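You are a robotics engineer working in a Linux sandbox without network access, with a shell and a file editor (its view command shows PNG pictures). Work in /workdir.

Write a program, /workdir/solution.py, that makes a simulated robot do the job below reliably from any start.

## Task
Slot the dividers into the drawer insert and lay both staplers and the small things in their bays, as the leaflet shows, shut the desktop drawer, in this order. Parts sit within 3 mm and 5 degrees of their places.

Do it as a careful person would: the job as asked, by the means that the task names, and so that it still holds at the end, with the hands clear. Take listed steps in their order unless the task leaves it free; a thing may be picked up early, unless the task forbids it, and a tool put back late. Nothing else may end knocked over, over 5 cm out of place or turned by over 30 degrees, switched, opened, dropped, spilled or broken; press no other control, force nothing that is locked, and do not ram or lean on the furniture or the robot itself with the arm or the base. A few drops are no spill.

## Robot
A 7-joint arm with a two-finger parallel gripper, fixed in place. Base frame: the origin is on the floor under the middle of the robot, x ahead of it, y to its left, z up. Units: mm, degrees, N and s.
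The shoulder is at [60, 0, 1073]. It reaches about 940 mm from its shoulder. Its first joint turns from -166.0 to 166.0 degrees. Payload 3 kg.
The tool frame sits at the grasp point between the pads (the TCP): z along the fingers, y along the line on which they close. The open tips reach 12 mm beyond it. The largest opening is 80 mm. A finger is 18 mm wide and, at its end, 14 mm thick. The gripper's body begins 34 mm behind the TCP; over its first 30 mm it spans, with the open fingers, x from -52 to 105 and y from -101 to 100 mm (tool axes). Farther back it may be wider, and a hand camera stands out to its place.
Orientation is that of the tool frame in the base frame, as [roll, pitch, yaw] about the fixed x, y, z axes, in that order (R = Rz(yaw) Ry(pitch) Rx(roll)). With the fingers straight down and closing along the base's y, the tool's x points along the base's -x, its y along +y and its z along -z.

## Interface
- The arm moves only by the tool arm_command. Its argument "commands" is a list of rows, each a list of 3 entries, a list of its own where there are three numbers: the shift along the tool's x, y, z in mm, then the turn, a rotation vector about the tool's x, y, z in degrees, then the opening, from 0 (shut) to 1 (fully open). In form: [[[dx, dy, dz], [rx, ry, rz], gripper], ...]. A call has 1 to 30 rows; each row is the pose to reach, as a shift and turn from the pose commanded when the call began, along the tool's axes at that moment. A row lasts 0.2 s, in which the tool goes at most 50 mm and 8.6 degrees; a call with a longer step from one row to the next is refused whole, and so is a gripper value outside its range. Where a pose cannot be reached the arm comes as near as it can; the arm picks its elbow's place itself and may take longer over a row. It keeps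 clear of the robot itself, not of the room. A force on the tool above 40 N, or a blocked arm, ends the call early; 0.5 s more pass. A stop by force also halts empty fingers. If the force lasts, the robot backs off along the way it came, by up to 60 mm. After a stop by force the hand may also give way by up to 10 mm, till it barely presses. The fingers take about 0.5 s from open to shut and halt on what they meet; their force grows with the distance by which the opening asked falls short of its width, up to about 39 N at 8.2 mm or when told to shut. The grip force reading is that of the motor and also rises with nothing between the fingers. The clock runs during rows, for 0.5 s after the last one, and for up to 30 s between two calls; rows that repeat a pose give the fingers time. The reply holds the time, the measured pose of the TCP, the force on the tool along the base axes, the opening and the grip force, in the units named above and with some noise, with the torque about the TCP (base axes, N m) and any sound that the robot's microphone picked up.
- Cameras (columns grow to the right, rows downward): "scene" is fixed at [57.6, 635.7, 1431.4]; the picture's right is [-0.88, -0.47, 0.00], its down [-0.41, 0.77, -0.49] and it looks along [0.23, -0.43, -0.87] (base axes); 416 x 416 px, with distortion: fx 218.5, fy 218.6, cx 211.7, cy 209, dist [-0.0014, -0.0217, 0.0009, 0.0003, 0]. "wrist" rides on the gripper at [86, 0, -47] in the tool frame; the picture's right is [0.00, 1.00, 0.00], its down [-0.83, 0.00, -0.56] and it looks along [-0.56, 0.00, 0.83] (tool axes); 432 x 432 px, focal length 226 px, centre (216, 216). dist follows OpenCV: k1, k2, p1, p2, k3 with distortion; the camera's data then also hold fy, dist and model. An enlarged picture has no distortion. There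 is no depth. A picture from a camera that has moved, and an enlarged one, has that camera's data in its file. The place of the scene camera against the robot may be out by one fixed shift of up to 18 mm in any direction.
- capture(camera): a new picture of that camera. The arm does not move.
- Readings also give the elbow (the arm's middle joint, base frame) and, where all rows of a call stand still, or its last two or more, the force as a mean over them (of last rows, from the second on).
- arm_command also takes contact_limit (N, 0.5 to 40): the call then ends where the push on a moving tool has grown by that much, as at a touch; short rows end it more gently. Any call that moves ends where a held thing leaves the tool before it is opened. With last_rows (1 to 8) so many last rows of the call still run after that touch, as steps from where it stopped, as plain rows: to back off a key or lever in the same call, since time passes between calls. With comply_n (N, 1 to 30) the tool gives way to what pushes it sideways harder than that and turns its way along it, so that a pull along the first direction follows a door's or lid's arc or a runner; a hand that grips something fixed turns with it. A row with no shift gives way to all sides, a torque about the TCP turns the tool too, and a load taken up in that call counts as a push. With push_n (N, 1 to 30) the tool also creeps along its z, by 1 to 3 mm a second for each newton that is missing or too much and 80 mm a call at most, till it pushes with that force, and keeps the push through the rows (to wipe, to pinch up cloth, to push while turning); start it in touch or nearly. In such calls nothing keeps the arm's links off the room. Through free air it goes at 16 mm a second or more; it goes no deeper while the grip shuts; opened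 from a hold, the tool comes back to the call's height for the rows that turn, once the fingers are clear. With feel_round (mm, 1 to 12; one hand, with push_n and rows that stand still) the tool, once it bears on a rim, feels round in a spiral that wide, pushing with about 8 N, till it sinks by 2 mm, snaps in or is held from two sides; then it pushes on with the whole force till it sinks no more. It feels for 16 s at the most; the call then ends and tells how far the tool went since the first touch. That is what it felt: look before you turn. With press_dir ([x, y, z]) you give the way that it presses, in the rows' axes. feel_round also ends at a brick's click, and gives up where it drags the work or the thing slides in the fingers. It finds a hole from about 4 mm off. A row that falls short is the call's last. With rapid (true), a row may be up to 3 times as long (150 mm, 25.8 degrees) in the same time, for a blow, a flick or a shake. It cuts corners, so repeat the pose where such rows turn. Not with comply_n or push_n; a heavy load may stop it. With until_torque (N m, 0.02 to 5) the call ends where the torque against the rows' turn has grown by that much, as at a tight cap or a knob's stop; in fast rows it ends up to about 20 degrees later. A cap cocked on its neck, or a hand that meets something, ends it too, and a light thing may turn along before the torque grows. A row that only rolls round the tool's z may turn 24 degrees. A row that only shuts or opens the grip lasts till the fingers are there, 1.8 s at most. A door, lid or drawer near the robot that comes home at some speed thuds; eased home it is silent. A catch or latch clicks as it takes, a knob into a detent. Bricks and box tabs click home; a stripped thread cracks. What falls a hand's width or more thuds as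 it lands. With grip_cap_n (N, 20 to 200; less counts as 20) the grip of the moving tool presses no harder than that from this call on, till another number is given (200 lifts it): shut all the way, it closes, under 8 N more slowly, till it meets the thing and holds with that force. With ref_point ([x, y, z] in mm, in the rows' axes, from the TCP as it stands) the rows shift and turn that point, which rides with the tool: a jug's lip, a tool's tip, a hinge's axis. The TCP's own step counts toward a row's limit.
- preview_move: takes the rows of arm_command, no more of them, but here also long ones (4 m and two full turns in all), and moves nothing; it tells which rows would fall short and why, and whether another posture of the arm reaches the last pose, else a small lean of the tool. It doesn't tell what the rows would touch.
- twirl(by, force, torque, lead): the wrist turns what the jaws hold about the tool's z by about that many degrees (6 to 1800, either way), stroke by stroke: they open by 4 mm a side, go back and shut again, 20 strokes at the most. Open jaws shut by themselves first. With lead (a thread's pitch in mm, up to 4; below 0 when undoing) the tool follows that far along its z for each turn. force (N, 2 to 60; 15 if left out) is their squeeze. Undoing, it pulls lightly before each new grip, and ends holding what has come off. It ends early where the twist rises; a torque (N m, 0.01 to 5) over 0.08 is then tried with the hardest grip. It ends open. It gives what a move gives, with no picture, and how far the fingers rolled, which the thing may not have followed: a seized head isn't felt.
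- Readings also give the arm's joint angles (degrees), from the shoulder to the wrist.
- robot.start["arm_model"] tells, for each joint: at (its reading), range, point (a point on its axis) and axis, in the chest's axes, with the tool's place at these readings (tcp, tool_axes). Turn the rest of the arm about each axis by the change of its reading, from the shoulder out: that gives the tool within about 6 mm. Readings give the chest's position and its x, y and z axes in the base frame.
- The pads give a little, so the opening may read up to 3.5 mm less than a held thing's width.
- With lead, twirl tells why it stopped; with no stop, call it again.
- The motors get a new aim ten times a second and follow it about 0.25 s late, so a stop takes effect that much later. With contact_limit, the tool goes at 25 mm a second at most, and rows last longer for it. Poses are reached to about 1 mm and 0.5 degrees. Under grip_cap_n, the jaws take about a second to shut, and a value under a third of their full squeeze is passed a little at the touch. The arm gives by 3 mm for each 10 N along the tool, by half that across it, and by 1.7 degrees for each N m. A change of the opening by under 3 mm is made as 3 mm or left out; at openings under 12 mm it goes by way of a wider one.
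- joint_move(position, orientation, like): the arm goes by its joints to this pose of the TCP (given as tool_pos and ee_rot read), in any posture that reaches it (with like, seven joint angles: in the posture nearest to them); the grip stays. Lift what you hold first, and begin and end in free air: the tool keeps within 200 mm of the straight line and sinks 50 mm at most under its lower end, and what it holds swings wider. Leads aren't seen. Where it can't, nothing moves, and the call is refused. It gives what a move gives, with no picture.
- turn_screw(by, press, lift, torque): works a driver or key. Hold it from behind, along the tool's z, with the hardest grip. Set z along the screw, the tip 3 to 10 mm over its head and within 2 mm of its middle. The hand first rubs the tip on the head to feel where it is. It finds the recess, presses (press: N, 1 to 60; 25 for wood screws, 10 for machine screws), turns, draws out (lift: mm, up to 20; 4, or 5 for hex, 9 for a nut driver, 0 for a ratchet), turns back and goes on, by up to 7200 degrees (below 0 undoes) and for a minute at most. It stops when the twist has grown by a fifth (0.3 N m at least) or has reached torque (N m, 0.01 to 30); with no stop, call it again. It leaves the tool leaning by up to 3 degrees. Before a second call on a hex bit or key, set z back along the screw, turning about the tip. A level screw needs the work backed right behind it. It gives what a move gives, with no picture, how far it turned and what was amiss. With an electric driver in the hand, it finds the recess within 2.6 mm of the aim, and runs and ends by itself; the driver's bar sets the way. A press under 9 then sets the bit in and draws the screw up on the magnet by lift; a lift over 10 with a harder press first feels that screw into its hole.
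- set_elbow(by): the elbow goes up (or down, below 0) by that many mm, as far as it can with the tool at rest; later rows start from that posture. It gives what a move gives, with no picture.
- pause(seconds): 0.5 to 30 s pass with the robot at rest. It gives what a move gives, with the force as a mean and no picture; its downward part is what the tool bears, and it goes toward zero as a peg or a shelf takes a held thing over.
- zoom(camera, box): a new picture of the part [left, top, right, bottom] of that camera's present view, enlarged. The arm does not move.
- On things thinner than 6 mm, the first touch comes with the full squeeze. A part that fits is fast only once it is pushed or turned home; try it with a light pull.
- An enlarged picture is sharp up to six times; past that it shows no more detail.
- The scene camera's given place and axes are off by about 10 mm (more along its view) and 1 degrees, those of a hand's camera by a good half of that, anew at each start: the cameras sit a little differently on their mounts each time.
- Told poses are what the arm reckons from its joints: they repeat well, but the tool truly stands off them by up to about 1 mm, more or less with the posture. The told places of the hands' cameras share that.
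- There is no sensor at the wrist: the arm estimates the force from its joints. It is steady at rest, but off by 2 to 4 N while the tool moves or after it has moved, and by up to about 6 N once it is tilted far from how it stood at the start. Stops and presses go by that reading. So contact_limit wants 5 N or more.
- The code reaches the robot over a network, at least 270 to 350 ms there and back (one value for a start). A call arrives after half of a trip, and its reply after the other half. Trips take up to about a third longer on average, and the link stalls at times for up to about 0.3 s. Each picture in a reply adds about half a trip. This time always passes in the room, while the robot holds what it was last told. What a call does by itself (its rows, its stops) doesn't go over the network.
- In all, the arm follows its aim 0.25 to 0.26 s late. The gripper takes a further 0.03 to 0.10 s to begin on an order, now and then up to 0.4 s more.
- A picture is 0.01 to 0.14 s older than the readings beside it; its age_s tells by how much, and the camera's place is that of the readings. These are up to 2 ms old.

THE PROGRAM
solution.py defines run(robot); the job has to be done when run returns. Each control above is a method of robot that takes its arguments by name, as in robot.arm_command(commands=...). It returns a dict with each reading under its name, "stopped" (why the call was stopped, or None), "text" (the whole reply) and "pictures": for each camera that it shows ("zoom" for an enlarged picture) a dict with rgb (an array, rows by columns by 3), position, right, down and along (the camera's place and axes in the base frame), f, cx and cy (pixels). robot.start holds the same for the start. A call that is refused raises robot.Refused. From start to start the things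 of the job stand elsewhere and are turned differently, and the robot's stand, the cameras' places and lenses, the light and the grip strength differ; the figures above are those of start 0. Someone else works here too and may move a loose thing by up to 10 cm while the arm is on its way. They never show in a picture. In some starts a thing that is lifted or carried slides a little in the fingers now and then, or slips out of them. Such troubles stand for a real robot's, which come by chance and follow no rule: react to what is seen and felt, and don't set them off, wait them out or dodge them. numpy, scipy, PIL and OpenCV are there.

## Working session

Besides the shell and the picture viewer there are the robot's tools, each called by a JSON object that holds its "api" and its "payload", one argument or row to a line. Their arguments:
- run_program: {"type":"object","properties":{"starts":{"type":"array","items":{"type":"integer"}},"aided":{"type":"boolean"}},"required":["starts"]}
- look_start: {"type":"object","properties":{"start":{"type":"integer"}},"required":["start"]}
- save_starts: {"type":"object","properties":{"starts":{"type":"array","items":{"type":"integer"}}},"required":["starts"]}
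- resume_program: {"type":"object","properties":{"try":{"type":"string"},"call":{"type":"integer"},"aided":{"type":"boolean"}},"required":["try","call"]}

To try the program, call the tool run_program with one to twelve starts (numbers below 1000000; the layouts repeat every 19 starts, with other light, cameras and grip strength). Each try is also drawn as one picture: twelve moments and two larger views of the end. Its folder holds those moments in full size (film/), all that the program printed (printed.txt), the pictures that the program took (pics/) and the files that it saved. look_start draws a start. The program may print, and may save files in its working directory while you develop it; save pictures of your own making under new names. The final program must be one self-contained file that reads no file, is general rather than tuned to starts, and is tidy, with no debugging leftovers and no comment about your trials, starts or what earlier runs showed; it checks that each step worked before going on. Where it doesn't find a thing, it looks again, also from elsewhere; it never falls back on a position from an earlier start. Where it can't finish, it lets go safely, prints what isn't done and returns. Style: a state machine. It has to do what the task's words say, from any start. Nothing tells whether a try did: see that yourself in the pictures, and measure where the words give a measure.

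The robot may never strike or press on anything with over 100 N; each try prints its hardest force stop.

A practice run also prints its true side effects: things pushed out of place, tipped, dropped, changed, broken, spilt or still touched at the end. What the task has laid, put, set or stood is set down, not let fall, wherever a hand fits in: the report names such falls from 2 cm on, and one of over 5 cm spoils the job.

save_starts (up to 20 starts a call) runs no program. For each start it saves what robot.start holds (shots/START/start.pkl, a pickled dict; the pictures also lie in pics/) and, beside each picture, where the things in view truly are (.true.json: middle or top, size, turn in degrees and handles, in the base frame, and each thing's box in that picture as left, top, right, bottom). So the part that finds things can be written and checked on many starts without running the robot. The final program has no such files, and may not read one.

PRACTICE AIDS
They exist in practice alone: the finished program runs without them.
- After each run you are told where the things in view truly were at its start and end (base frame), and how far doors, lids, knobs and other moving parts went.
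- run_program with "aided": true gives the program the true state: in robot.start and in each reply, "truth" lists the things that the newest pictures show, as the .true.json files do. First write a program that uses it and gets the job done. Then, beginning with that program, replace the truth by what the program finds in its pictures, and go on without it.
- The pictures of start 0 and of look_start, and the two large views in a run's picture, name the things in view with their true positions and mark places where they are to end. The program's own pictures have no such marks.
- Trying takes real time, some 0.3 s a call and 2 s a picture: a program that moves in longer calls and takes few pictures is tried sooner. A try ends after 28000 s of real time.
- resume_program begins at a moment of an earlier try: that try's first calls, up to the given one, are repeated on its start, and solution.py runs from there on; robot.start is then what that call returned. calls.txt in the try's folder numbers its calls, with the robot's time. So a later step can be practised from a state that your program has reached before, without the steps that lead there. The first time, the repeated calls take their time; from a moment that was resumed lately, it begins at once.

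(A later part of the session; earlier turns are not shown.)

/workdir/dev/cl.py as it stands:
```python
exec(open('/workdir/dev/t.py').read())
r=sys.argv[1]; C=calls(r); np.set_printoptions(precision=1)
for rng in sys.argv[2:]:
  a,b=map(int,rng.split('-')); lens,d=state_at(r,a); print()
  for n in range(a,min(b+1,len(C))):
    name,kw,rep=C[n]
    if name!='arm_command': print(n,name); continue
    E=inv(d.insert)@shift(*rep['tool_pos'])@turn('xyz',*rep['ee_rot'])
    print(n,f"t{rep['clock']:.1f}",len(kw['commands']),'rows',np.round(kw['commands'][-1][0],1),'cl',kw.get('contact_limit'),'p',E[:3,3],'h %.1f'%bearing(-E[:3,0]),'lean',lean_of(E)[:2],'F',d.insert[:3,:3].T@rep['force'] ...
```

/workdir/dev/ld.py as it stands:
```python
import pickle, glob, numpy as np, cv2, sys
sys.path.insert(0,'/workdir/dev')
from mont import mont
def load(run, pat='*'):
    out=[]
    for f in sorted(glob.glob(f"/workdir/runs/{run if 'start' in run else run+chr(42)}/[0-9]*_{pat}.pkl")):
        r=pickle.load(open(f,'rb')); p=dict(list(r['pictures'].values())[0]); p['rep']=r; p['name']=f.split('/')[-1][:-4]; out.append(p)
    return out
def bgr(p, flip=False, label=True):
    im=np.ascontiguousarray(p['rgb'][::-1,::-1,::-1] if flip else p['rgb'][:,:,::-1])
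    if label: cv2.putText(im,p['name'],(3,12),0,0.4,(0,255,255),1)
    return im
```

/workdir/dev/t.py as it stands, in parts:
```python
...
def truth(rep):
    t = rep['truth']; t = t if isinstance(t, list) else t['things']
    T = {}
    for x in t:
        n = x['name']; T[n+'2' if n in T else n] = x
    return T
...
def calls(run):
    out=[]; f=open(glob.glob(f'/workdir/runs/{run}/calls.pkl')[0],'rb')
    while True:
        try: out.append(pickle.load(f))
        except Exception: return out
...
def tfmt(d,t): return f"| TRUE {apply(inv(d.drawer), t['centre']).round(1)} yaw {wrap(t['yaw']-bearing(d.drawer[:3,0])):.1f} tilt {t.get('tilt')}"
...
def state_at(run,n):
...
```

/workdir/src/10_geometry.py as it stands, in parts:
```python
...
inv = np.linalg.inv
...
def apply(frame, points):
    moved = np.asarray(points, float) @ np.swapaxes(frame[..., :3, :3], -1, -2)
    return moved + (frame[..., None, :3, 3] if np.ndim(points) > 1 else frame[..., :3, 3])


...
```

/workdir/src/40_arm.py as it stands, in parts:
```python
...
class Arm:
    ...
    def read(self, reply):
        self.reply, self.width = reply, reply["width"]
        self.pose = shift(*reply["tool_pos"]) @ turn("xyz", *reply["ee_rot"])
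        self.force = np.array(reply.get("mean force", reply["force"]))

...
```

```bash
cd /workdir && cat src/50_planning.py
```

```text
# ---------------------------------------------------------------------------------------
# Planning
# ---------------------------------------------------------------------------------------

DEPTHS = (1.5, 3, 6, 8, 10, 13, 16, 20, 25)
OFFSETS = (0, 6, -6, 14, -14, 28, -28, 44, -44, 60, -60, 78, -78)
DROPS = (0, 2, 4, 6, 8, 10, 12, 15, 18, 21, 24, 28)
LET_GO = 2.5


@dataclass
class Carry:
    """Close the fingers at grip and open them at release; hold is the part in the tool frame."""
    grip: np.ndarray
    hold: np.ndarray
    target: np.ndarray
    drop: float
    opening: float
    span: float
    width: float
    depth: float
    final: bool = True

    @property
    def release(self):
        return shift(z=self.drop) @ self.target @ inv(self.hold)


@dataclass
class Stroke:
    """Move the fingertips from start by each change of the path: bearing on the part, or behind it."""
    start: np.ndarray
    path: np.ndarray
    opening: float
    on_top: bool


def usable(tools, most_lean=56):
    return (lean(tools) < most_lean) & within_reach(tools)


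def clearance(tools, openings, obstacles):
    """The room round the hand at each pose; its body is kept a little farther off than its fingers."""
    boxes = hand_boxes(0) + np.reshape(openings, (-1, 1, 1, 1)) * (hand_boxes(1) - hand_boxes(0))
    room = gaps(tools[:, None] @ boxes, obstacles)
    return np.minimum(room[:, :8].min(1), room[:, 8:].min(1) - 2.5)


def pinch_grips(part, pinch):
    """Grips with the fingers closing on one line: tool poses, holds, widths, spans, depths, merits.

    The hand swings about that line and may be canted against it; the part then turns to lie
    flat on the pads as they close.
    """
    length, width, _ = part.size[abs(pinch[:3, :3]).argmax(0)]
    thin = part.kind == "divider"
    cants = range(-50, 51, 10) if width < 6 else range(-20, 21, 5)
    ways = rows(*combinations(range(0, 360, 5), (0, 180), cants))
    ways = ways[lean(part.pose @ pinch @ turn("YZX", *ways.T)) < 51]
    offsets = [offset for offset in OFFSETS if abs(offset) <= (length / 2 - 11 if thin else 0.12 * length)]
    way, offset = combinations(np.arange(len(ways)), offsets)
    middles = pinch @ shift(offset) @ turn("YZ", *ways[way, :2].T)
    normals = part.mesh[:, 2]
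    heights = (part.mesh[:, 0] * normals).sum(1) - middles[:, :3, 3] @ normals.T
    slopes = -middles[:, :3, 2] @ normals.T
    entries = np.where(slopes > 0.05, heights / np.maximum(slopes, 0.05), np.inf).min(1)

    k, depth = combinations(np.arange(len(middles)), DEPTHS)
    entry, cant = entries[k], ways[way[k], 2]
    sine, cosine = np.sin(np.radians(abs(cant))), np.cos(np.radians(cant))
    extra = np.minimum(depth + width / 2 * sine, 2 * entry * cosine) * sine / cosine
    bite = depth - width / 2 * sine
    skin = middles[k] @ shift(z=-entry)
    tools = part.pose @ skin @ turn("x", cant) @ shift(0, np.sign(cant) * extra / 2, depth - TIP)
    holds = inv(skin @ shift(z=depth - TIP))
    merit = (10 * np.minimum(bite / np.clip(entry, 7, 25), 1) - 0.05 * depth - 0.12 * abs(cant)
             - (0.04 if thin else 0.15) * abs(offset[k]) - 0.04 * lean(tools))
    span = width * cosine + extra
    keep = (bite > 0.45 * entry) & (span < 76) & (extra < 18) & usable(tools)
    for failed in part.failed_grips:
        merit -= 6 * (norm(tools - failed, axis=1) @ (0, 0, 60, 1) < 20)
    return [column[keep] for column in (tools, holds, np.full(len(k), width), span, depth, merit)]


def plan_carry(part, targets, costs, obstacles, most_drop, most_lean=56, hold_test=None):
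    """The best way to take the part where it lies and set it down at one of the targets, or None."""
    columns = [np.concatenate(group) for group in zip(*(pinch_grips(part, pinch) for pinch in part.pinches))]
    tools, holds, widths, spans, depths, merits = columns
    best, best_score = None, -np.inf
    order = np.argsort(-merits)
    for batch in np.array_split(order, len(order) // 150 + 1):
        if not len(batch) or merits[batch[0]] - costs.min() < best_score:
            break
        pairs = usable(targets @ inv(holds[batch])[:, None], most_lean)
        keep = pairs.any(1) & (True if hold_test is None else hold_test(holds[batch]))
        batch, pairs = batch[keep], pairs[keep]
        openings = np.minimum(spans[batch] + np.array([[16], [8], [3]]), 80)
        rooms = np.array([clearance(tools[batch], opening, obstacles) for opening in openings])
        rooms[:, rooms[-1] < -0.5] = -1
        ease = np.where(rooms > 0, np.minimum(rooms, 4) + np.minimum(openings - spans[batch], 12) / 3 - 8, -np.inf)
        own = gaps(tools[batch, None] @ hand_boxes(0)[8:], [part.pose @ part.box]).min(1) > 3
        grip, target = np.nonzero(pairs & (own & np.isfinite(ease.max(0)))[:, None])
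        scores = merits[batch[grip]] + 0.5 * ease.max(0)[grip] - costs[target]
        for drop in [drop for drop in DROPS if drop <= most_drop]:
            hopeful = scores - 0.4 * drop > best_score
            grip, target, scores = grip[hopeful], target[hopeful], scores[hopeful]
            if not len(grip):
                break
            releases = shift(z=drop) @ targets[target] @ inv(holds[batch[grip]])
            room = clearance(releases, widths[batch[grip]] + LET_GO, obstacles)
            totals = np.where(room > 0, scores - 0.4 * drop - 0.02 * lean(releases), -np.inf)
            i = totals.argmax()
            if totals[i] > best_score:
                k, opening = batch[grip[i]], openings[ease[:, grip[i]].argmax(), grip[i]]
                best = Carry(tools[k], holds[k], targets[target[i]], drop, opening, spans[k], widths[k], depths[k])
                best_score = totals[i]
    return best


def plan_fitting(part, desk):
    """Carry the part straight to its place."""
    def end_in_view(holds):
        corners = apply(holds, CUBE * part.size / 2) - CAMERA[:3, 3]
        return (corners[..., 0] < 0.08 * corners[..., 2]).all(1)

    target, obstacles = desk.target(part), desk.obstacles(part)
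    if part.kind == "divider":
        plan = plan_carry(part, target @ part.twins, np.zeros(len(part.twins)), obstacles, 12, 22, end_in_view)
        return plan and replace(plan, hold=plan.hold @ inv(plan.target) @ target, target=target)
    twin, tilt = combinations(np.arange(len(part.twins)), (0, -8) if part.kind == "tape" else (0,))
    edge = shift(0, part.size[1] / 2, -part.size[2] / 2)
    targets = target @ edge @ turn("x", tilt) @ inv(edge) @ part.twins[twin]
    return plan_carry(part, targets, 0.1 * abs(tilt), obstacles, 28)


def plan_parking(part, desk):
    """Set the part down on the drawer unit so that it can be taken in a better way.

    A divider is stood there, or laid with its top edge over the unit's front; a thing as upright as can be.
    """
    if part.kind == "divider":
        twins = np.concatenate([part.twins, turn("z", [180])])
        places = shift(0, (125, 101), UNIT_TOP + np.array([18, 2])) @ turn("zx", 90, (0, 90))
        targets, costs = (desk.unit @ places[:, None] @ twins).reshape(-1, 4, 4), np.repeat((0.0, 12.0), len(twins))
    else:
        tilts = [(0, 0)] + [tilt for a in (15, -15, 30, -30, 90, -90) for tilt in ((a, 0), (0, a))
                            if abs(a) < angle_between(UP, part.pose[:3, 2]) - 30]
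        k, yaw = combinations(np.arange(len(tilts)), range(0, 360, 30))
        tilts = np.array(tilts)[k]
        frames = turn("z", yaw) @ pose(part.place[:3, :3]) @ turn("xy", *tilts.T)
        depth = abs(frames[:, 1, :3]) @ part.size / 2
        targets = desk.unit @ shift(0, 125 + 0.4 * depth, UNIT_TOP - lowest(part, frames)) @ frames
        costs = 0.15 * abs(tilts).sum(1) + 0.01 * abs(wrap(yaw))
    plan = plan_carry(part, targets, costs, desk.obstacles(part), 8)
    return plan and replace(plan, final=False)


def fingertips(point, headings, opening):
    """Tool poses, upright or leaning, that put the lowest edge of the fingertips level with point."""
    frames = down(*combinations(headings, (0, 10, -10, 22, -22, 38, -38), (0, 10, -10, 20, -20))) @ shift(z=-TIP)
    return shift(*point[:2], point[2] - bottoms(frames[:, None] @ hand_boxes(opening)[:2]).min(1)) @ frames


def best_stroke(starts, path, opening, obstacles, on_top):
    """The most upright of the start poses with which the hand gets farthest along the path."""
    rooms, reach = np.full(len(starts), 4.0), 0
    for change in (np.eye(4), *path):
        room = np.where(usable(change @ starts), np.minimum(clearance(change @ starts, opening, obstacles), rooms), 0)
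        if room.max() <= 0:
            break
        starts, rooms, reach = starts[room > 0], room[room > 0], reach + 1
    merit = rooms - 0.3 * lean(starts) - 0.005 * abs(spin_of(starts))
    return Stroke(starts[merit.argmax()], path[:reach - 1], opening, on_top) if reach > 1 else None


def plan_drag(part, desk):
    """Bear on top of a part that lies nearly right: press a divider home, slide a thing to its place."""
    target = desk.target(part)
    frame = max(part.pose @ part.twins, key=lambda twin: np.trace(inv(target) @ twin))
    error = inv(target) @ frame
    yaw = 0.0 if part.kind == "tape" else bearing(error[:3, 0])
    if part.kind == "divider":
        close, change = norm(error[:2, 3]) < 1.5 and error[2, 3] < 18 and abs(yaw) < 2, np.eye(4)
    else:
        close = norm(error[:2, 3]) < 28 and error[2, 3] < 4 and abs(yaw) < 40
        change = shift(*target[:2, 3]) @ turn("z", -yaw) @ shift(*-frame[:2, 3])
    if not close or angle_between(UP, frame[:3, 2]) > 10:
        return None
    opening = max(part.size[0] - 32, 0.0)
    top = apply(frame, (0, 0, part.size[2] / 2))
    starts = fingertips(top, bearing(frame[:3, 0]) + np.arange(0, 360, 15), opening)
    return best_stroke(starts, change[None], opening, desk.obstacles(part), True)


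def footprint(part):
    """A level frame in the part's middle with x along its longest extent, and its half sizes in that frame."""
    spans = (part.pose @ part.box)[:3, :3]
    level = shift(*part.pose[:3, 3]) @ turn("z", bearing(spans[:, norm(spans[:2], axis=0).argmax()]))
    return level, abs(level[:3, :3].T @ spans).sum(1)


def way_out(part, desk, point, moves):
    """The shortest path to where the hand can straddle the part, with room above the point where it is touched.

    The point and the moves that make up the path are given in the footprint's frame.
    """
    (level, half), obstacles = footprint(part), desk.obstacles(part)
    body = np.array([inv(level) @ shift(z=2) @ part.pose @ block(*np.maximum(part.size - 8, 2)),
                     shift(*point) @ box(-32, 32, -32, 32, 60, 200)])
    along, heading = combinations((0, 0.8, -0.8) if part.kind == "divider" else (0,), (0, 180))
    grips = shift(along * half[0], 0, TIP) @ down(heading)
    least = np.minimum(gaps(level @ body, obstacles), 0) - (1, 4)
    chains, seen = [[level]], set()
    while chains and len(chains[0]) < 30:
        fresh = {(*(end[:2, 3] // 7), bearing(end[:3, 0]) // 7): chain + [end]
                 for chain in chains for end in chain[-1] @ moves}
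        chains = [chain for key, chain in fresh.items() if key not in seen]
        seen.update(fresh)
        ends = np.array([chain[-1] for chain in chains]).reshape(-1, 4, 4)
        free = (gaps(ends[:, None] @ body, obstacles) > least).all(1) & desk.holds(ends[:, :3, 3], 80)
        chains, tools = list(itertools.compress(chains, free)), (ends[free, None] @ grips).reshape(-1, 4, 4)
        clear = usable(tools) & desk.liftable(part, ends[free] @ inv(level) @ part.pose).repeat(len(grips))
        room = clear * clearance(tools, 2 * half[1] + 24, obstacles)
        if room.max(initial=0) > 1:
            return np.array(chains[room.argmax() // len(grips)][1:]) @ inv(level)
    return None


def plan_shift(part, desk):
    """Move a part that leaves no room for the fingers the shortest way to where it can be taken.

    It is pushed from behind, or slid under the fingertips; borne on near one end, it swings round the other.
    """
    (level, half), obstacles = footprint(part), desk.obstacles(part)
    steps = shift((16, -16, 0, 0), (0, 0, 10, -10))
    top = UP * min(part.size / 2 / np.maximum(abs(part.pose[2, :3]), 0.01))
    options = [(-unit(step[:3, 3]) * (half + 14) - 0.5 * UP, step[None]) for step in steps] + [(top, steps)]
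    for end in (half[0], -half[0]) if part.kind == "divider" and abs(part.pose[2, 1]) < 0.05 else ():
        if gaps(level @ box(0.8 * end, end, -half[1] + 2, half[1] - 2, -half[2] - 2, -half[2]), obstacles) < 0:
            swings = shift(-end) @ turn("z", (7, -7)) @ shift(end)
            options.append((top + (0.8 * end, 0, 0), np.concatenate([steps, swings]) if half[2] < 4 else steps))
    best, least = None, np.inf
    for point, moves in options:
        path, on_top = way_out(part, desk, point, moves), len(moves) > 1
        if path is not None:
            path = path if on_top else np.array([*path, path[0] @ path[-1]])
            starts = fingertips(apply(level, point), bearing(level[:3, 0]) + np.arange(0, 360, 30 if on_top else 90), 0.0)
            stroke = best_stroke(starts, path, 0.0, obstacles, on_top)
            cost = 4 * len(path) - 3 * len(stroke.path) + 0.3 * len(moves) if stroke else np.inf
            best, least = (stroke, cost) if cost < least else (best, least)
    return best
```

```bash
cd /workdir && cat src/60_job.py; cat dev/job.py dev/drop.py dev/divonly.py dev/mk.sh
```

```text
# ---------------------------------------------------------------------------------------
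# The job, as a state machine: each state is a method that returns the next state.
# ---------------------------------------------------------------------------------------

MOST_ROUNDS, MOST_SETBACKS = 10, 25


class State(Enum):
    SURVEY = auto()
    CHOOSE = auto()
    FIND = auto()
    PLAN = auto()
    TAKE = auto()
    SQUARE = auto()
    SLOT = auto()
    LAY = auto()
    NUDGE = auto()
    CHECK = auto()
    RECOVER = auto()
    REVIEW = auto()
    SHUT = auto()
    LEAVE = auto()
    DONE = auto()


class Job:
    def __init__(self, robot):
        self.robot, self.arm, self.desk = robot, Arm(robot), Desk()
        self.eyes = Eyes(self.arm, self.desk)
        self.part = self.action = None
        self.setbacks = self.misses = 0
        self.closing = self.closed = False

    def run(self):
        state = State.SURVEY
        while state is not State.DONE:
            state = self.step(state)
        left = [f"the {part.name} is not in its place" for part in self.desk.parts if not part.placed]
        left += [] if self.closed else ["the drawer is not shut"]
        print("Not done: " + "; ".join(left) + "." if left else "All parts are in place and the drawer is shut.")

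    def step(self, state):
        try:
            return getattr(self, state.name.lower())()
        except (Setback, self.robot.Refused) as trouble:
            print(f"{state.name} ({self.part.name if self.part else 'drawer'}): {trouble}")
            self.setbacks += 1
            if state is State.LEAVE:
                return State.DONE
            return State.RECOVER if self.setbacks < MOST_SETBACKS else State.LEAVE

    def survey(self):
        self.eyes.survey()
        return State.CHOOSE

    def choose(self):
        """Take the parts by the leaflet's steps, but put off one that cannot be had just now.

        The short divider bears on the others, and the things need their bays, so these never go early.
        """
        waiting = [part for part in self.desk.parts if not part.placed]
        if not waiting:
            self.part = None
            return State.REVIEW
        due = next(last for last in (3, 4, 6) if waiting[0].step <= last)
        ready = [part for part in waiting if part.step <= due and part.put_off < 3 and self.desk.vacant(part)]
        if not ready:
            return State.LEAVE
        self.part = min(ready, key=lambda part: (part.put_off, part.step))
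        if self.part.kind != "divider":
            for part in waiting[::-1]:
                if part.pose is None and part is not self.part:
                    self.eyes.find(part)
        return State.FIND

    def put_off(self, reason):
        print(f"The {self.part.name} {reason}.")
        self.part.put_off += 1
        return State.CHOOSE

    def find(self):
        if not self.eyes.find(self.part):
            return self.put_off("is nowhere in sight")
        self.part.placed = self.desk.fits(self.part)
        return State.CHOOSE if self.part.placed else State.PLAN

    def plan(self):
        part = self.part
        part.rounds += 1
        if part.rounds > MOST_ROUNDS:
            return self.put_off("does not get into its place")
        tall = part.kind in ("stapler", "remover")
        planners = [plan_fitting, plan_drag] if tall or part.rounds % 3 == 1 else [plan_drag, plan_fitting]
        planners = planners + [plan_parking] if self.desk.liftable(part, part.pose) else []
        for planner in [plan_shift] * (len(part.failed_grips) == 3) + planners + [plan_shift]:
            self.action = planner(part, self.desk)
            if self.action:
                return State.TAKE if isinstance(self.action, Carry) else State.NUDGE
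        return self.put_off("leaves no room for the fingers")

    def take(self):
        arm, part, carry = self.arm, self.part, self.action
        arm.opening = carry.opening
        part.failed_grips.append(carry.grip)
        arm.approach(carry.grip @ shift(z=-carry.depth - 12))
        if carry.depth < 5:
            self.feel_down(carry.grip, 3.5)
        else:
            arm.creep(carry.grip, 4)
        arm.set_fingers(0)
        if not 0.85 * carry.width - 1.5 < arm.width < max(carry.width, carry.span) + 2.5:
            raise Setback(f"the fingers closed to {arm.width:.1f} mm instead of {carry.width:.0f} mm")
        if part.kind != "divider" and not self.eyes.still_there(part):
            raise Setback("it no longer lies where it was seen")
        missed = (inv(arm.pose) @ carry.grip)[:3, 3]
        carry.hold = shift(missed[0], 0, missed[2]) @ carry.hold
        arm.load, arm.held_width, self.misses = (carry.hold @ part.box)[None], carry.width, 0
        self.desk.racked.pop(part, None)
        arm.move(shift(z=25) @ arm.aim, 8, bearing_on=True)
        if arm.width > carry.width + 2.5:
            raise Setback("it hangs askew in the fingers")
        part.failed_grips.clear()
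        return State.SQUARE if part.kind == "divider" and carry.final else State.LAY

    def feel_down(self, goal, beyond):
        """Go a little past goal; where the fingertips meet the surface, stay just clear of it."""
        arm = self.arm
        if arm.move(goal @ shift(z=beyond), 2, settle=2, touch=6):
            if (inv(arm.pose) @ goal)[2, 3] > 2.5:
                raise Setback("something was in the way")
            arm.move(shift(z=1) @ arm.aim, 2, settle=2, bearing_on=True)

    def square(self):
        """Stand the held divider on the unit's top: that levels it and tells how deep it hangs."""
        arm, carry = self.arm, self.action
        x, side = combinations((0, 40, -40), (90, -90))
        stands = self.desk.unit @ shift(x, 112, UNIT_TOP + 18) @ turn("z", side)
        tools = stands @ inv(carry.hold)
        effort = abs(spin_of(tools) - spin_of(arm.aim)) + abs(spin_of(tools) - spin_of(carry.release)) + abs(x)
        tool = tools[np.where(within_reach(tools), effort, np.inf).argmin()]
        arm.travel(shift(z=36) @ tool)
        if not arm.move(shift(z=-20) @ tool, 2.5, settle=2, touch=12):
            raise Setback("the divider did not meet the unit's top")
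        carry.hold = inv(tool) @ shift(z=tool[2, 3] - arm.pose[2, 3]) @ tool @ carry.hold
        return State.SLOT

    def slot(self):
        """Start the divider in one slot, lean it on that end, then bring the other end down."""
        arm, part, carry = self.arm, self.part, self.action
        crosses = part.size[1] < 2 * INNER_Y - 10
        tilt, started = (1.0, 33.5) if crosses else (3.0, 28.5)
        aside = (0.0, 0.7, -0.7)[self.misses % 3]
        self.misses += 1

        def at(along, height, angle):
            bottom = shift(aside, along, height - 18) @ turn("x", angle)
            return carry.target @ bottom @ shift(z=18) @ inv(carry.hold)

        self.sight_end(at(0, CRUISE - FLOOR, 0), (34 if crosses else 80, -45, RIM - 10))
        drops = np.arange(20.0)
        room = clearance(at(0, drops, 0), carry.width + LET_GO, self.desk.obstacles(part))
        carry.drop = min(drops[room > 0], default=drops[-1])
        arm.travel(at(2.5 if crosses else -4.5, started + 14, tilt))
        arm.move(at(2.5, started + 10, tilt), 10, settle=1)
        arm.creep(at(2.5, started, tilt), 3)
        arm.move(at(-1.5, started, tilt), 2, bearing_on=True)
        arm.creep(at(-1.5, started - 7, tilt), 2, 12)
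        arm.creep(at(0, started - 10, 0), 2, 12)
        for rocking in ((), (2.5, -2.5, 0)):
            height = carry.drop + arm.pose[2, 3] - carry.release[2, 3]
            for along in rocking:
                arm.move(at(along, height - 2, 0), 1, bearing_on=True)
            arm.move(at(0, carry.drop or -1.5, 0), 3, settle=2, touch=10)
            if arm.pose[2, 3] - carry.release[2, 3] < 3:
                return self.let_go(12.0)
        raise Setback("the divider did not go down its slots")

    def sight_end(self, tool, backdrop):
        """Correct the hold by where the divider's near end shows against the insert's dark floor."""
        arm, carry = self.arm, self.action
        for _ in range(3):
            camera = apply(inv(carry.hold), CAMERA[:3, 3])
            end = np.sign(camera[1]) * self.part.size[1] / 2
            corner = (0, end, 18 * np.sign(abs(end) - abs(camera[1])))
            eye, tip = apply(tool @ carry.hold, [camera, corner])
            behind = eye + (tip - eye) * (RIM - 10 - eye[2]) / (tip[2] - eye[2])
            arm.travel(shift(*apply(self.desk.insert, backdrop) - behind) @ tool)
            frame = arm.pose @ carry.hold
            slid = fit_held_end(arm.view(apply(frame, corner), 26), frame, end)
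            if slid is None:
                break
            carry.hold = carry.hold @ shift(y=slid)
            if abs(slid) < 3:
                return
        raise Setback("the divider's end does not show where it should")

    def lay(self):
        arm, carry = self.arm, self.action
        rise = max(RIM + 28 - lowest(self.part, carry.release @ carry.hold), 25)
        arm.travel(shift(z=rise) @ carry.release)
        arm.move(shift(z=0 if carry.drop else -1.5 if carry.final else -12) @ carry.release, 3, settle=2, touch=7)
        if arm.pose[2, 3] - carry.release[2, 3] > 18:
            raise Setback("it met something on the way down")
        return self.let_go(arm.width + (3.2 if carry.final else 10.0))

    def let_go(self, opening):
        arm = self.arm
        arm.set_fingers(opening)
        if arm.reply["grasp_force"] > 3:
            arm.set_fingers(arm.width + 3.2)
        self.part.pose = self.action.target
        arm.move(arm.aim @ shift(z=-30), 6, bearing_on=True)
        return State.CHECK

    def nudge(self):
        arm, stroke = self.arm, self.action
        arm.opening = stroke.opening
        arm.approach(shift(z=10) @ stroke.start)
        if not stroke.on_top:
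            arm.creep(shift(z=3) @ stroke.start)
            self.feel_down(stroke.start, 0.0)
        elif arm.move(shift(z=-22) @ stroke.start, 2, settle=2, touch=12 if self.part.kind == "divider" else 6):
            arm.move(shift(z=-1) @ arm.aim, 2, bearing_on=True)
        else:
            raise Setback("the fingertips did not meet it")
        start = arm.aim
        for change in stroke.path:
            if arm.move(change @ start, 4, 3, settle=2 * (len(stroke.path) == 1), touch=12):
                break
        self.part.pose = arm.aim @ inv(start) @ self.part.pose
        self.part.failed_grips.clear()
        arm.move(shift(z=30) @ arm.aim, 6, bearing_on=True)
        return State.CHECK

    def check(self):
        self.eyes.track_insert()
        return State.FIND

    def recover(self):
        """Free the hand after a setback, then look at what has become of things."""
        arm, part = self.arm, self.part
        if self.desk.drawer is not None and "out of reach" in arm.reply["text"]:
            arm.unwind(self.desk.drawer @ shift(0, -60, 1030) @ down(130))
        if arm.held_width and part.kind == "divider" and 0 < self.misses < 3:
            arm.move(shift(z=30) @ arm.aim, 6, bearing_on=True)
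            self.eyes.track_insert()
            self.action.target = self.desk.target(part)
            return State.SQUARE
        self.free_hand()
        if self.desk.insert is None:
            return State.SURVEY
        return State.CHECK if part else State.SHUT if self.closing else State.CHOOSE

    def free_hand(self):
        """Set down on the drawer unit what is held, and draw the fingers back."""
        arm = self.arm
        if arm.held_width:
            arm.move(shift(z=30) @ arm.aim, 6, bearing_on=True)
            tool = self.desk.unit @ shift(0, 140) @ down(180)
            tool = shift(z=UNIT_TOP - bottoms(tool @ arm.load).min()) @ tool
            arm.travel(shift(z=36) @ tool)
            arm.move(shift(z=-30) @ tool, 2.5, touch=8)
        if arm.held_width or arm.lost:
            frame = arm.pose @ self.action.hold
            over_unit = gaps(shift(*frame[:2, 3], RIM) @ block(1, 1, 1), self.desk.unit @ UNIT_BOXES) < 0
            self.part.pose = shift(z=(UNIT_TOP if over_unit else BASE_TOP) - lowest(self.part, frame)) @ frame
        if arm.opening == 0 and arm.width > 1:
            arm.set_fingers(arm.width + 8)
        arm.lost = False
        arm.move(arm.aim @ shift(z=-30), 6, bearing_on=True)

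    def review(self):
        """Look over the whole insert once more before the drawer is shut on it."""
        desk = self.desk
        self.eyes.track_insert()
        views = self.eyes.circle_round(apply(desk.insert, (0, 0, RIM)), 160)
        for part in desk.parts:
            part.pose = self.eyes.confirm(part, views, desk.target(part))
            if part.pose is None or not desk.fits(part):
                part.pose = desk.target(part)
                part.placed = self.eyes.find(part) and desk.fits(part)
        return State.SHUT if all(part.placed for part in desk.parts) else State.CHOOSE

    def shut(self):
        """Push the drawer's front with the shut fingers, and ease it home."""
        arm = self.arm
        self.closing, arm.opening = True, 0.0

        def at(y):
            return self.desk.unit @ shift(0, y, 830) @ down(90)

        def reached():
            return apply(inv(self.desk.unit), arm.pose[:3, 3])[1]

        home = 96 - 16 - 9.5
        arm.approach(at(-142))
        if not arm.move(at(home + 8), 4, touch=6):
            raise Setback("the fingers did not meet the drawer's front")
        if reached() < home - 14:
            arm.move(at(home - 12), 5, touch=28)
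        arm.move(at(home + 10), 0.8, settle=2, touch=18)
        if reached() < home - 3:
            raise Setback(f"the drawer stopped {home - reached():.0f} mm short")
        self.closed = True
        arm.move(at(home - 15), 5, bearing_on=True)
        return State.LEAVE

    def leave(self):
        self.free_hand()
        self.arm.move(shift(z=max(1000 - self.arm.aim[2, 3], 0)) @ self.arm.aim)
        return State.DONE


def run(robot):
    Job(robot).run()
def _fmt(job, T):
    E = inv(job.desk.drawer) @ T
    return f"{E[:3,3]} yaw {wrap(bearing(E[:3,1])-90):.1f} tilt {angle_between(UP,E[:3,2]):.1f}"
def _true(job, name):
    for rep in job.robot.pics[::-1][:3]:
        if 'truth' not in rep: return ''
        key = name.replace('first ','').replace('second ','')
        c = [t for t in truth(rep).values() if t['name'] == key]
        if c:
            part = [p for p in job.desk.parts if p.name == name]
            t = min(c, key=lambda t: norm(t['centre']-part[0].pose[:3,3])) if part and part[0].pose is not None else c[0]
            return f"| TRUE {apply(inv(job.desk.drawer), t['centre'])} yaw {wrap(t['yaw']-bearing(job.desk.drawer[:3,0])):.1f} tilt {t.get('tilt')} {t.get('foot_top_z')}"
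    return '| not in view'
def _wrapfn(name, show):
    f = globals()[name]
    def g(*a, **k):
        t = _time.process_time(); r = f(*a, **k); s = show(r, *a)
        if s: print(f'      {name} {s} ({_time.process_time()-t:.1f}s)')
        return r
    globals()[name] = g
class DevJob(Job):
    def step(self, state):
        print(f'[{self.robot.n} t{self.robot.clock:.0f} cpu{_time.process_time():.0f}] {state.name} {self.part.name if self.part else ""}')
        self.hook(state)
        new = super().step(state)
        a = self.arm
        if self.desk.drawer is None: return new
        if state in (State.SURVEY, State.CHECK): print('   insert', _fmt(self, self.desk.insert), _true(self, 'drawer insert'))
        if state is State.SURVEY: print('   mount', a.lens.mount[:3,3], rotvec(a.lens.mount), 'gains', a.lens.gains*100, 'unit', _fmt(self, self.desk.unit))
        if state is State.FIND and self.part.pose is not None: print('   seen', _fmt(self, self.part.pose), _true(self, self.part.name), 'misfit', np.round(self.desk.misfit(self.part),1))
        if state is State.REVIEW: print('   misfits', [np.round(self.desk.misfit(p),1).tolist() for p in self.desk.parts])
        if state is State.PLAN and isinstance(self.action, Carry):
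            c = self.action; print('   carry final', c.final, 'tcp in part', inv(c.hold)[:3,3], 'depth', c.depth, 'open %.1f' % c.opening, 'w', c.width, 'lean %.0f -> %.0f' % (lean(c.grip), lean(c.release)), 'spin %.0f -> %.0f' % (spin_of(c.grip), spin_of(c.release)), 'drop', c.drop)
        if state is State.PLAN and isinstance(self.action, Stroke):
            c = self.action; print('   stroke', c.on_top, _fmt(self, c.start), '->', _fmt(self, c.path[-1] @ c.start), len(c.path))
        if state in (State.TAKE, State.SQUARE, State.SLOT): print('   hold', inv(self.action.hold)[:3,3], 'w', a.width, 'F', a.force)
        if state in (State.SURVEY, State.FIND, State.CHECK, State.RECOVER):
            d = self.desk
            _pk.dump(dict(n=self.robot.n, state=state.name, mount=a.lens.mount, gains=a.lens.gains, drawer=d.drawer, unit=d.unit, insert=d.insert, rack=d.rack, parts=[(p.pose, p.placed, p in d.racked, p.rounds) for p in d.parts]), self.log); self.log.flush()
        return new
    def let_go(self, opening):
        print('   let go at', (inv(self.desk.insert) @ self.arm.pose @ self.action.hold)[:3,3], 'F', self.arm.force, 'w', self.arm.width)
        return super().let_go(opening)
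    def hook(self, state): pass
def run(robot):
    _wrapfn('fit_divider', lambda r, p, *a: f'{p.name} support {r.support:.2f} n {r.count}')
    _wrapfn('fit_thing', lambda r, m, f, *a: f'{m.part.name} support {r.support:.2f} share {m.share(r.pose):.2f} free tilt {angle_between(UP,f[:3,2]):.0f} level ratio {m(m.levelled(f)[None])[0]/m(f[None])[0]:.3f}')
    _wrapfn('fit_edges', lambda r, v, o, *a: f'insert support {r.support:.2f} n {r.count}' if 'insert' in o.__qualname__ else '')
    _wrapfn('fit_held_end', lambda r, *a: f'{r}')
    for n in ('plan_fitting','plan_parking','plan_drag','plan_shift'): _wrapfn(n, lambda r, *a: 'ok' if r else 'none')
    job = DevJob(Rec(robot)); job.log = open('desk.pkl', 'wb')
    try: job.run()
    except Exception:
        import traceback; traceback.print_exc(file=_sys.stdout); raise

# ---- drop injection ----
import os as _os
_rng = np.random.default_rng(int.from_bytes(_os.urandom(4), 'little'))
_inj = dict(left=None, done=set(), kinds=('divider',), rows=26)
_send = Arm.send
def _send2(self, poses, **options):
    if self.held_width and _inj['left'] is not None:
        k = _inj['left']
        if k < len(poses):
            poses = list(poses[:k + 2]); _inj['left'] = None
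            steps = inv(self.aim) @ np.array(poses)
            R = [[s[:3, 3].round(3).tolist(), rotvec(s).round(4).tolist(), min((self.width + 8) / 80, 1.0) if i >= k else 0.0] for i, s in enumerate(steps)]
            self.read(self.robot.arm_command(commands=R)); self.aim = poses[-1]
            print('  INJECTED drop at', _fmt(_inj['job'], self.pose))
            return _send(self, [self.aim] * 3)
        _inj['left'] -= len(poses)
    return _send(self, poses, **options)
Arm.send = _send2
def _hook(self, state):
    _inj['job'] = self
    if state is State.TAKE and self.part.kind in _inj['kinds'] and self.part.name not in _inj['done']:
        _inj['done'].add(self.part.name); _inj['left'] = int(_rng.integers(2, _inj['rows']))
DevJob.hook = _hook

_choose = DevJob.choose
def _choose2(self):
    if all(p.placed for p in self.desk.parts[:4]):
        print('All parts (dividers)'); return State.DONE
    return _choose(self)
DevJob.choose = _choose2
#!/bin/sh
cd /workdir; cat src/[1-9]*.py dev/rec.py dev/job.py > solution.py; for n in "$@"; do cat dev/$n.py >> solution.py; done; python3 -m py_compile solution.py
```

```bash
cd /workdir && ls runs | tail -20; cat runs/023_start28/printed.txt | head -80; python3 dev/cl.py 023_start28 18-52
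```

```text
020_start23
020_start24
020_start25
020_start26
020_start27
021_start19
021_start22
021_start23
021_start24
021_start25
021_start27
022_start28
022_start29
022_start30
022_start31
022_start32
022_start33
022_start34
022_start35
023_start28

18 t287.2 4 rows [ 0. 16.  0.] cl 12 p [-188.3   45.8  766.4] h 179.7 lean [ -0.  -21.8] F [0.1 2.5 2.2] w 0.0 
19 t289.1 5 rows [ 0. 16.  0.] cl 12 p [-188.    30.4  766.5] h 179.7 lean [ -0.  -21.8] F [0.6 2.  2.3] w 0.0 
20 t290.9 5 rows [ 0. 16.  0.] cl 12 p [-188.4   14.1  766.7] h 179.7 lean [ -0.  -21.8] F [-0.1  2.6  2.5] w 0.0 
21 t292.8 5 rows [ 0. 16.  0.] cl 12 p [-187.7   -1.2  766.4] h 179.6 lean [  0.  -21.9] F [0.4 3.  1.9] w 0.0 
22 t294.8 5 rows [ 0. 16.  0.] cl 12 p [-187.8  -17.7  766.3] h 179.6 lean [  0.  -21.8] F [0.6 3.4 1.9] w 0.0 
23 t297.1 7 rows [ 11.2  -0.  -27.8] cl None p [-188.3  -18.2  795.3] h 179.7 lean [ -0.  -21.8] F [-1.1  0.  -1.4] w 0.0 
24 t299.1 6 rows [ 34.1  -0.  -84.5] cl None p [-188.   -18.5  886.8] h 179.7 lean [ -0.  -21.8] F [-1.7  1.3 -2.1] w 79.6 
25 t303.8 18 rows [191.5 -44.9  27.8] cl None p [ -0.   27.  931.8] h 89.9 lean [-14.8   0. ] F [0.5 0.4 0.2] w 79.6 
26 zoom
27 zoom
28 t308.6 14 rows [ 49.4 298.6 -28.9] cl None p [-298.9  -12.7  973.1] h 55.4 lean [-0.4  0. ] F [ 1.  -0.3  0.1] w 79.6 
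29 zoom
30 t312.5 12 rows [-33.3 -52.5   0.1] cl None p [-236.6  -15.5  972.9] h 120.4 lean [0.  0.1] F [ 0.4  0.3 -0.1] w 79.6 
31 zoom
32 t316.3 12 rows [-33.4 -52.4  -0. ] cl None p [-208.7   40.2  972.8] h -174.4 lean [-0.1 -0. ] F [-0.1 -0.3 -0.1] w 79.6 
33 zoom
34 t319.2 7 rows [57.  62.8 56.8] cl None p [-145.5  -16.9  916.4] h -178.5 lean [-0.   0.2] F [-0.8  0.4  0.4] w 79.6 
35 zoom
36 t323.1 12 rows [-21.7  34.1   0.1] cl None p [-166.5  -51.5  916.2] h 116.5 lean [ 0.1 -0. ] F [ 2.1 -0.7 -0.9] w 79.6 
37 zoom
38 t326.9 12 rows [-21.7  34.    0. ] cl None p [-206.9  -46.6  915.8] h 51.4 lean [-0.  -0.2] F [1.3 0.5 0. ] w 79.6 
39 zoom
40 t341.4 14 rows [100.3  76.6  23.4] cl None p [-329.1  -77.1  892.3] h 143.5 lean [-0.   0.1] F [ 0.4 -0.2  0.1] w 0.0 
41 t343.9 8 rows [119.7 -70.8  -0.1] cl None p [-190.9  -91.7  892.7] h 135.5 lean [ -4.1 -41.9] F [-1.8  1.6 -1.7] w 0.0 
42 t345.7 5 rows [-27.2  16.1  34.8] cl None p [-190.8  -92.1  845.7] h 135.5 lean [ -4.3 -42.1] F [-2.5  2.5 -0.8] w 0.0 
43 t349.4 14 rows [-38.6  22.8  49.4] cl 8.0 p [-191.   -91.9  779. ] h 135.5 lean [ -4.3 -42.1] F [-2.5  1.9 -1.5] w 0.0 
44 t352.4 18 rows [-18.5  11.   23.7] cl 12 p [-191.5  -91.6  764.8] h 135.5 lean [ -4.3 -42.1] F [-2.   1.7  0.8] w 0.0 stopped in row 10: the force on the tool chan
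45 t353.5 1 rows [-0.6  0.3  0.7] cl None p [-190.8  -92.2  764.8] h 135.5 lean [ -4.2 -42. ] F [-1.6  1.4  2. ] w 0.0 
46 t355.4 5 rows [ 9.2 13.   1.2] cl 12 p [-191.  -107.5  764.2] h 135.5 lean [ -4.3 -42.1] F [-2.2  3.5  1.2] w 0.0 
47 t357.3 5 rows [ 9.2 13.   1.2] cl 12 p [-190.  -123.7  763.8] h 135.5 lean [ -4.3 -42.1] F [-1.2  2.8 -1.2] w 0.0 
48 t359.3 5 rows [ 9.2 13.   1.2] cl 12 p [-190.5 -139.6  763.8] h 135.5 lean [ -4.2 -42. ] F [-1.9  2.8 -0.7] w 0.0 
49 t361.7 7 rows [ 17.3 -10.3 -22.2] cl None p [-190.  -139.6  793.4] h 135.5 lean [ -4.2 -42. ] F [-1.8  2.7 -2.1] w 0.0 
50 t363.7 6 rows [ 63.  -37.3 -80.7] cl None p [-191.1 -139.8  902.4] h 135.8 lean [ -4.2 -42. ] F [-1.5  1.5 -1.9] w 79.6 
51 t366.2 8 rows [-88.2  52.1 -93.4] cl None p [-328.1 -125.3  902.7] h 143.8 lean [-0.2 -0.1] F [ 0.5 -0.2 -0.6] w 79.6 
52 t370.2 16 rows [ 174.8 -316.8  -30. ] cl None p [  0.7  25.3 932.6] h 89.9 lean [-14.9  -0.1] F [-0.6  0.7  0.4] w 79.6 
```

```bash
cd /workdir && ls runs/023_start28 runs/023_start28/* | head -60; cat dev/rec.py; cat dev/sl.sh; cat dev/lg.sh; cat dev/ds.py; cat dev/t.py
```

```text
runs/023_start28/calls.pkl
runs/023_start28/calls.txt
runs/023_start28/desk.pkl
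runs/023_start28/film.png
runs/023_start28/log.txt
runs/023_start28/printed.txt
runs/023_start28/solution.py

runs/023_start28:
calls.pkl
calls.txt
desk.pkl
film
film.png
log.txt
pics
printed.txt
solution.py

runs/023_start28/film:
00_0s.png
01_51s.png
02_106s.png
03_202s.png
04_327s.png
05_508s.png
06_740s.png
07_911s.png
08_1124s.png
09_1457s.png
10_1796s.png
11_2128s.png

runs/023_start28/pics:
1001_zoom.json
1001_zoom.png
1003_zoom.json
1003_zoom.png
1005_zoom.json
1005_zoom.png
1007_zoom.json
1007_zoom.png
1009_zoom.json
1009_zoom.png
1012_zoom.json
1012_zoom.png
1014_zoom.json
1014_zoom.png
1016_zoom.json
1016_zoom.png
1018_zoom.json
1018_zoom.png
1020_zoom.json
1020_zoom.png
1022_zoom.json
1022_zoom.png
1032_zoom.json
1032_zoom.png
1041_zoom.json
1041_zoom.png

# ---- dev harness ----
import pickle as _pk, sys as _sys, time as _time
np.set_printoptions(suppress=True, linewidth=200, precision=1)
def truth(rep):
    t = rep['truth']; t = t if isinstance(t, list) else t['things']
    T = {}
    for x in t:
        n = x['name']; T[n+'2' if n in T else n] = x
    return T
class Rec:
    def __init__(s, robot):
        s.r = robot; s.start = robot.start; s.Refused = robot.Refused; s.n = 0; s.pics = []; s.clock = 0
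        s.f = open('calls.pkl', 'wb'); s.dump('start', {}, robot.start)
        _sys.stdout = open('log.txt', 'w', buffering=1)
    def dump(s, name, kw, rep):
        rep = dict(rep)
        rep['pictures'] = {k: dict(p, rgb=cv2.imencode('.png', p['rgb'], [cv2.IMWRITE_PNG_COMPRESSION, 1])[1]) for k, p in rep.get('pictures', {}).items()}
        _pk.dump((name, kw, rep), s.f); s.f.flush()
    def __getattr__(s, name):
        def call(**kw):
            rep = getattr(s.r, name)(**kw); s.n += 1; s.dump(name, kw, rep); s.last = rep; s.pics = (s.pics + [rep]*bool(rep.get('pictures')))[-4:]; s.clock = rep.get('clock', s.clock)
            if name == 'arm_command':
                for l in rep['text'].split('\n'):
                    if l.split(':')[0] not in ('clock','tool_pos','ee_rot','force','mean force','wrist_torque','width','grasp_force','joint angles','elbow','chest position','chest axes','stops so far',"joints allow a turn about the tool's z of") and 'as much as was asked' not in l: print('  >>', s.n, l[:100])
            return rep
        return call

#!/bin/sh
# compact story of a run
grep -E "INJ|^[A-Z]+ \(|^The|^Not|Trace|Error|seen|carry|stroke|left the tool|let go" runs/$1/log.txt | sed -E 's/ +/ /g; s/ misfit.*//; s/tcp in part //; s/ spin.*drop/ drop/; s/ divider//; s/\] yaw/]/g; s/ \[[0-9.]+, [0-9.]+\]$//; s/ F \[.*//' | cut -c1-130
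#!/bin/sh
# short log
grep -vE "^      (fit_divider|fit_edges|plan_)|CHOOSE|^\[.*(PLAN|CHECK|FIND)" /workdir/runs/$1/log.txt | sed 's/ cpu[0-9]*//; s/  */ /g; s/ divider//; s/yaw /y/g; s/tilt /t/g' | cut -c1-170
# dataset of look triples: run, calls, desk before, truth
exec(open('/workdir/dev/t.py').read())
import re, os
def finds(run):
    log=open(f'/workdir/runs/{run}/log.txt').read()
    S=[(int(a),b,c) for a,b,c in re.findall(r'^\[(\d+) t\d+ cpu\d+\] (\w+) ?(.*)$',log,re.M)]
    return [(S[i][0],S[i+1][0],S[i][2],[s[1] for s in S[max(i-3,0):i]]) for i in range(len(S)-1) if S[i][1]=='FIND']
def views_of(C,ks,lens,d):
    vs=[V(pic(C,k),lens) for k in ks]
    for v in vs: mark_on_unit(v,d.unit)
    return vs
def centre_of(vs):
    M=np.zeros((3,3)); b=np.zeros(3)
    for v in vs:
        ray=unit(v.camera[:3,:3]@np.r_[(216-v.centre)/v.focal,1]); A=np.eye(3)-np.outer(ray,ray); M+=A; b+=A@v.camera[:3,3]
    return np.linalg.solve(M,b)
def truths(C,ks):
    T={}
    for k in ks:
        for t in truth(C[k][2]).values(): T[(t['name'],tuple(np.round(np.array(t['centre'])/6)))]=t
    return list(T.values())
import sys, glob, pickle, time; sys.path.insert(0,'/workdir/dev')
from ld import *
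for _f in sorted(glob.glob('/workdir/src/[1-9]*.py')): exec(compile(open(_f).read(), _f, 'exec'))
np.set_printoptions(suppress=True, linewidth=200, precision=2)
RUNS=['010_start20']+[f'011_start{n}' for n in (0,2,4,6,7,8,14,15,16,18)]
def truth(rep):
    t = rep['truth']; t = t if isinstance(t, list) else t['things']
    T = {}
    for x in t:
        n = x['name']; T[n+'2' if n in T else n] = x
    return T
def tool_of(p):
    l=p['rep']['last']; return shift(*l['tool_pos'])@turn('xyz',*l['ee_rot'])
def V(p,lens):
    l=p['rep']['last']; hb=hand_boxes(l['width'])[:-1].copy()
    for i in range(3): hb[:,i,i]+=2
    v=View(p,lens,tool_of(p)@hb); v.p=p; v.tool=tool_of(p); return v
def xyy(T): return np.r_[T[:3,3], bearing(T[:3,0])]
def draw(v, sets, im=None, g=1.0):
    im=np.ascontiguousarray((255*(v.p['rgb'][:,:,::-1]/255)**g).astype(np.uint8)) if im is None else im
    for E,c in sets:
        for e in E:
            P=e[0]+np.linspace(0,1,12)[:,None]*(e[1]-e[0]); L=apply(inv(v.camera),P); q=v.pixels(L[L[:,2]>6])
            if len(q)>1: cv2.polylines(im,[np.round(np.clip(q,-9e3,9e3)*16).astype(np.int32)],False,c,1,cv2.LINE_AA,4)
    return np.ascontiguousarray(im[::-1,::-1])
BE=np.array([(a,b) for a in CUBE for b in CUBE if abs(a-b).sum()==2 and (b-a).sum()>0])
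def wires(boxes): return np.concatenate([apply(b,BE) for b in boxes])
try: CAL=pickle.load(open('/workdir/tmp/cal.pkl','rb'))
except Exception: CAL={}
def ortho(v,T,x0,x1,y0,y1,s=0.25,g=1.0,grid=10):
    xs=np.arange(x0,x1,s); ys=np.arange(y1,y0,-s)
    X=np.stack(list(np.meshgrid(xs,ys))+[np.zeros((len(ys),len(xs)))],-1)
    uv=v.project(apply(T,X.reshape(-1,3))).astype(np.float32).reshape(len(ys),len(xs),2)
    im=cv2.remap(np.ascontiguousarray(v.p['rgb'][:,:,::-1]),uv[...,0],uv[...,1],cv2.INTER_CUBIC)
    im=(255*(im/255)**g).astype(np.uint8)
    if grid:
        for x in np.arange(math.ceil(x0/grid)*grid,x1,grid):
            for y in np.arange(math.ceil(y0/grid)*grid,y1,grid):
                cv2.circle(im,(int(round((x-x0)/s)),int(round((y1-y)/s))),1,(0,0,255) if x==0 or y==0 else (0,255,0),-1)
    return im
def lens_of(r):
    k=[x for x in RUNS if x.split('_')[1]==r.split('_')[1]][0]
    m,T=CAL[k]; lens=Lens(m.copy()); v=V(load(k,'survey')[0],lens)
    P=apply(T,DRAWER_PATTERN[1][1]); P=P[v.shows(P)]
    w=np.array([np.median(sample(v.rgb[...,i],v.project(P))) for i in range(3)]); lens.gains=w.mean()/w
    return lens,T
NAMES=dict(red='red stapler',blue='blue stapler',orange='orange tape roll',green='green staple remover',yellow='yellow staple refill')
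def tpose(t): return shift(*t['centre'][:2],sum(t['foot_top_z'])/2)@turn('z',t['yaw'])
def calls(run):
    out=[]; f=open(glob.glob(f'/workdir/runs/{run}/calls.pkl')[0],'rb')
    while True:
        try: out.append(pickle.load(f))
        except Exception: return out
def pic(C,n):
    rep=dict(C[n][2]); p=dict(list(rep['pictures'].values())[-1]); p['rgb']=cv2.imdecode(p['rgb'],1)
    rep['last']=[c[2] for c in C[:n+1] if 'tool_pos' in c[2]][-1]; p['rep']=rep; p['name']=str(n); return p
def desk_of(r):
    lens,T=lens_of(r); v=V(load(r,'survey')[0],lens); P=apply(T,DRAWER_PATTERN[1][1]); P=P[v.shows(P)]
    lens.gains=220/np.array([np.median(sample(v.rgb[...,i],v.project(P))) for i in range(3)])
    d=Desk(); d.drawer=d.unit=d.insert=T; return lens,d
def fmt(d,T):
    if T is None: return 'None'
    E=inv(d.drawer)@T; return f"{E[:3,3].round(1)} yaw {wrap(bearing(E[:3,1])-90):.1f} tilt {angle_between(UP,E[:3,2]):.1f}"
def tfmt(d,t): return f"| TRUE {apply(inv(d.drawer), t['centre']).round(1)} yaw {wrap(t['yaw']-bearing(d.drawer[:3,0])):.1f} tilt {t.get('tilt')}"
def cfmt(c):
    if c is None: return 'None'
    return f"tcp {inv(c.hold)[:3,3].round(1)} depth {c.depth} open {c.opening:.1f} w {c.width} lean {lean(c.grip):.0f}->{lean(c.release):.0f} spin {spin_of(c.grip):.0f}->{spin_of(c.release):.0f} drop {c.drop}"
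def state_at(run,n):
    f=open(f'/workdir/runs/{run}/desk.pkl','rb'); S=None
    while True:
        try: s=pickle.load(f)
        except Exception: break
        if s['n']<=n or S is None: S=s
    d=Desk(); d.drawer,d.unit,d.insert,d.rack=S['drawer'],S['unit'],S['insert'],S['rack']
    for p,(T,pl,rk,ro) in zip(d.parts,S['parts']):
        p.pose,p.placed,p.rounds=T,pl,ro
        if not rk: d.racked.pop(p,None)
    return Lens(S['mount'],S['gains']),d
```

```bash
cd /workdir && cat > tmp/q.py <<'E'
exec(open('/workdir/dev/ds.py').read())
run='023_start28'; C=calls(run); lens,d=state_at(run,30)
for k in range(0,62):
    rep=C[k][2]
    if rep.get('pictures') and 'truth' in rep:
        T=truth(rep)
        print(k, [(n, tfmt(d,t)) for n,t in T.items() if 'drawer' in n or 'unit' in n])
for k in range(0,56):
    rep=C[k][2]
    if 'tool_pos' in rep and C[k][0]=='arm_command':
        print(k, apply(inv(d.drawer),rep['tool_pos']).round(), 'elbow', apply(inv(d.drawer),rep['elbow']).round(), rep['joint angles'], [l for l in rep['text'].split('\n') if 'sound' in l or 'heard' in l])
E
python3 tmp/q.py; head -40 runs/023_start28/log.txt
```

```text
[0 t0 cpu0] SURVEY 
   insert [ 0.5 -1.9  0. ] yaw 0.0 tilt 0.0 | not in view
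   mount [-4.2  2.3 -0.6] [ 0.1 -0.4 -0.2] gains [86.5 87.1 92.7] unit [-0.2 -1.   0. ] yaw -0.1 tilt 0.0
[0 t0 cpu0] FIND second plain divider
      fit_divider notched divider support 0.98 n 392 (0.1s)
      fit_divider short divider support 1.00 n 283 (0.0s)
      fit_divider second plain divider support 0.98 n 336 (0.1s)
   seen [-182.8   60.1  748.3] yaw -0.0 tilt 107.3 | TRUE [-183.    60.1  748. ] yaw 177.8 tilt 107 [740.0, 756.0] misfit [194.4  72.7]
[12 t262 cpu1] PLAN second plain divider
      plan_fitting none (1.9s)
      plan_drag none (0.0s)
      plan_parking none (6.9s)
      plan_shift ok (0.4s)
   stroke True [-187.3   60.1  764.9] yaw 180.0 tilt 158.0 -> [-187.3  -19.9  764.9] yaw 180.0 tilt 158.0 5
[12 t262 cpu10] NUDGE second plain divider
[23 t297 cpu10] CHECK second plain divider
      fit_edges insert support 0.98 n 1068 (0.1s)
      fit_edges insert support 0.98 n 1070 (0.1s)
   insert [ 0.5 -1.9  0. ] yaw 0.0 tilt 0.0 | TRUE [  0.6  -1.3 776. ] yaw -0.2 tilt 0 [759.0, 793.0]
[27 t304 cpu10] FIND second plain divider
      fit_divider notched divider support 0.98 n 393 (0.1s)
      fit_divider short divider support 1.00 n 284 (0.0s)
      fit_divider second plain divider support 0.99 n 340 (0.1s)
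   seen [-183.1  -20.4  747.8] yaw 0.5 tilt 105.0 | TRUE [-183.3  -20.5  748. ] yaw 177.8 tilt 105 [740.0, 755.0] misfit [185.5  75. ]
[39 t327 cpu11] PLAN second plain divider
      plan_drag none (0.0s)
      plan_fitting none (2.2s)
      plan_parking none (7.7s)
      plan_shift ok (0.3s)
   stroke True [-190.5  -93.6  769. ] yaw 150.5 tilt 137.8 -> [-190.1 -141.6  769. ] yaw 150.5 tilt 137.8 3
[39 t327 cpu21] NUDGE second plain divider
[49 t362 cpu21] CHECK second plain divider
      fit_edges insert support 0.27 n 1067 (0.1s)
      fit_edges insert support 0.73 n 1075 (0.1s)
   insert [5.7 6.7 0. ] yaw 0.9 tilt 0.0 | TRUE [  6.3  14.2 776. ] yaw 0.8 tilt 0 [759.0, 793.0]
[54 t370 cpu21] FIND second plain divider
      fit_divider notched divider support 0.98 n 392 (0.1s)
      fit_divider short divider support 1.00 n 283 (0.0s)
      fit_divider second plain divider support 0.97 n 363 (0.1s)
   seen [-184.9  -67.1  747.7] yaw 1.6 tilt 104.1 | TRUE [-184.9  -67.2  748. ] yaw 177.8 tilt 104 [740.0, 755.0] misfit [205.3  75.9]Traceback (most recent call last):
  File "/workdir/tmp/q.py", line 7, in <module>
    print(k, [(n, tfmt(d,t)) for n,t in T.items() if 'drawer' in n or 'unit' in n])
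                  ~~~~^^^^^
  File "<string>", line 64, in tfmt
KeyError: 'yaw'
```

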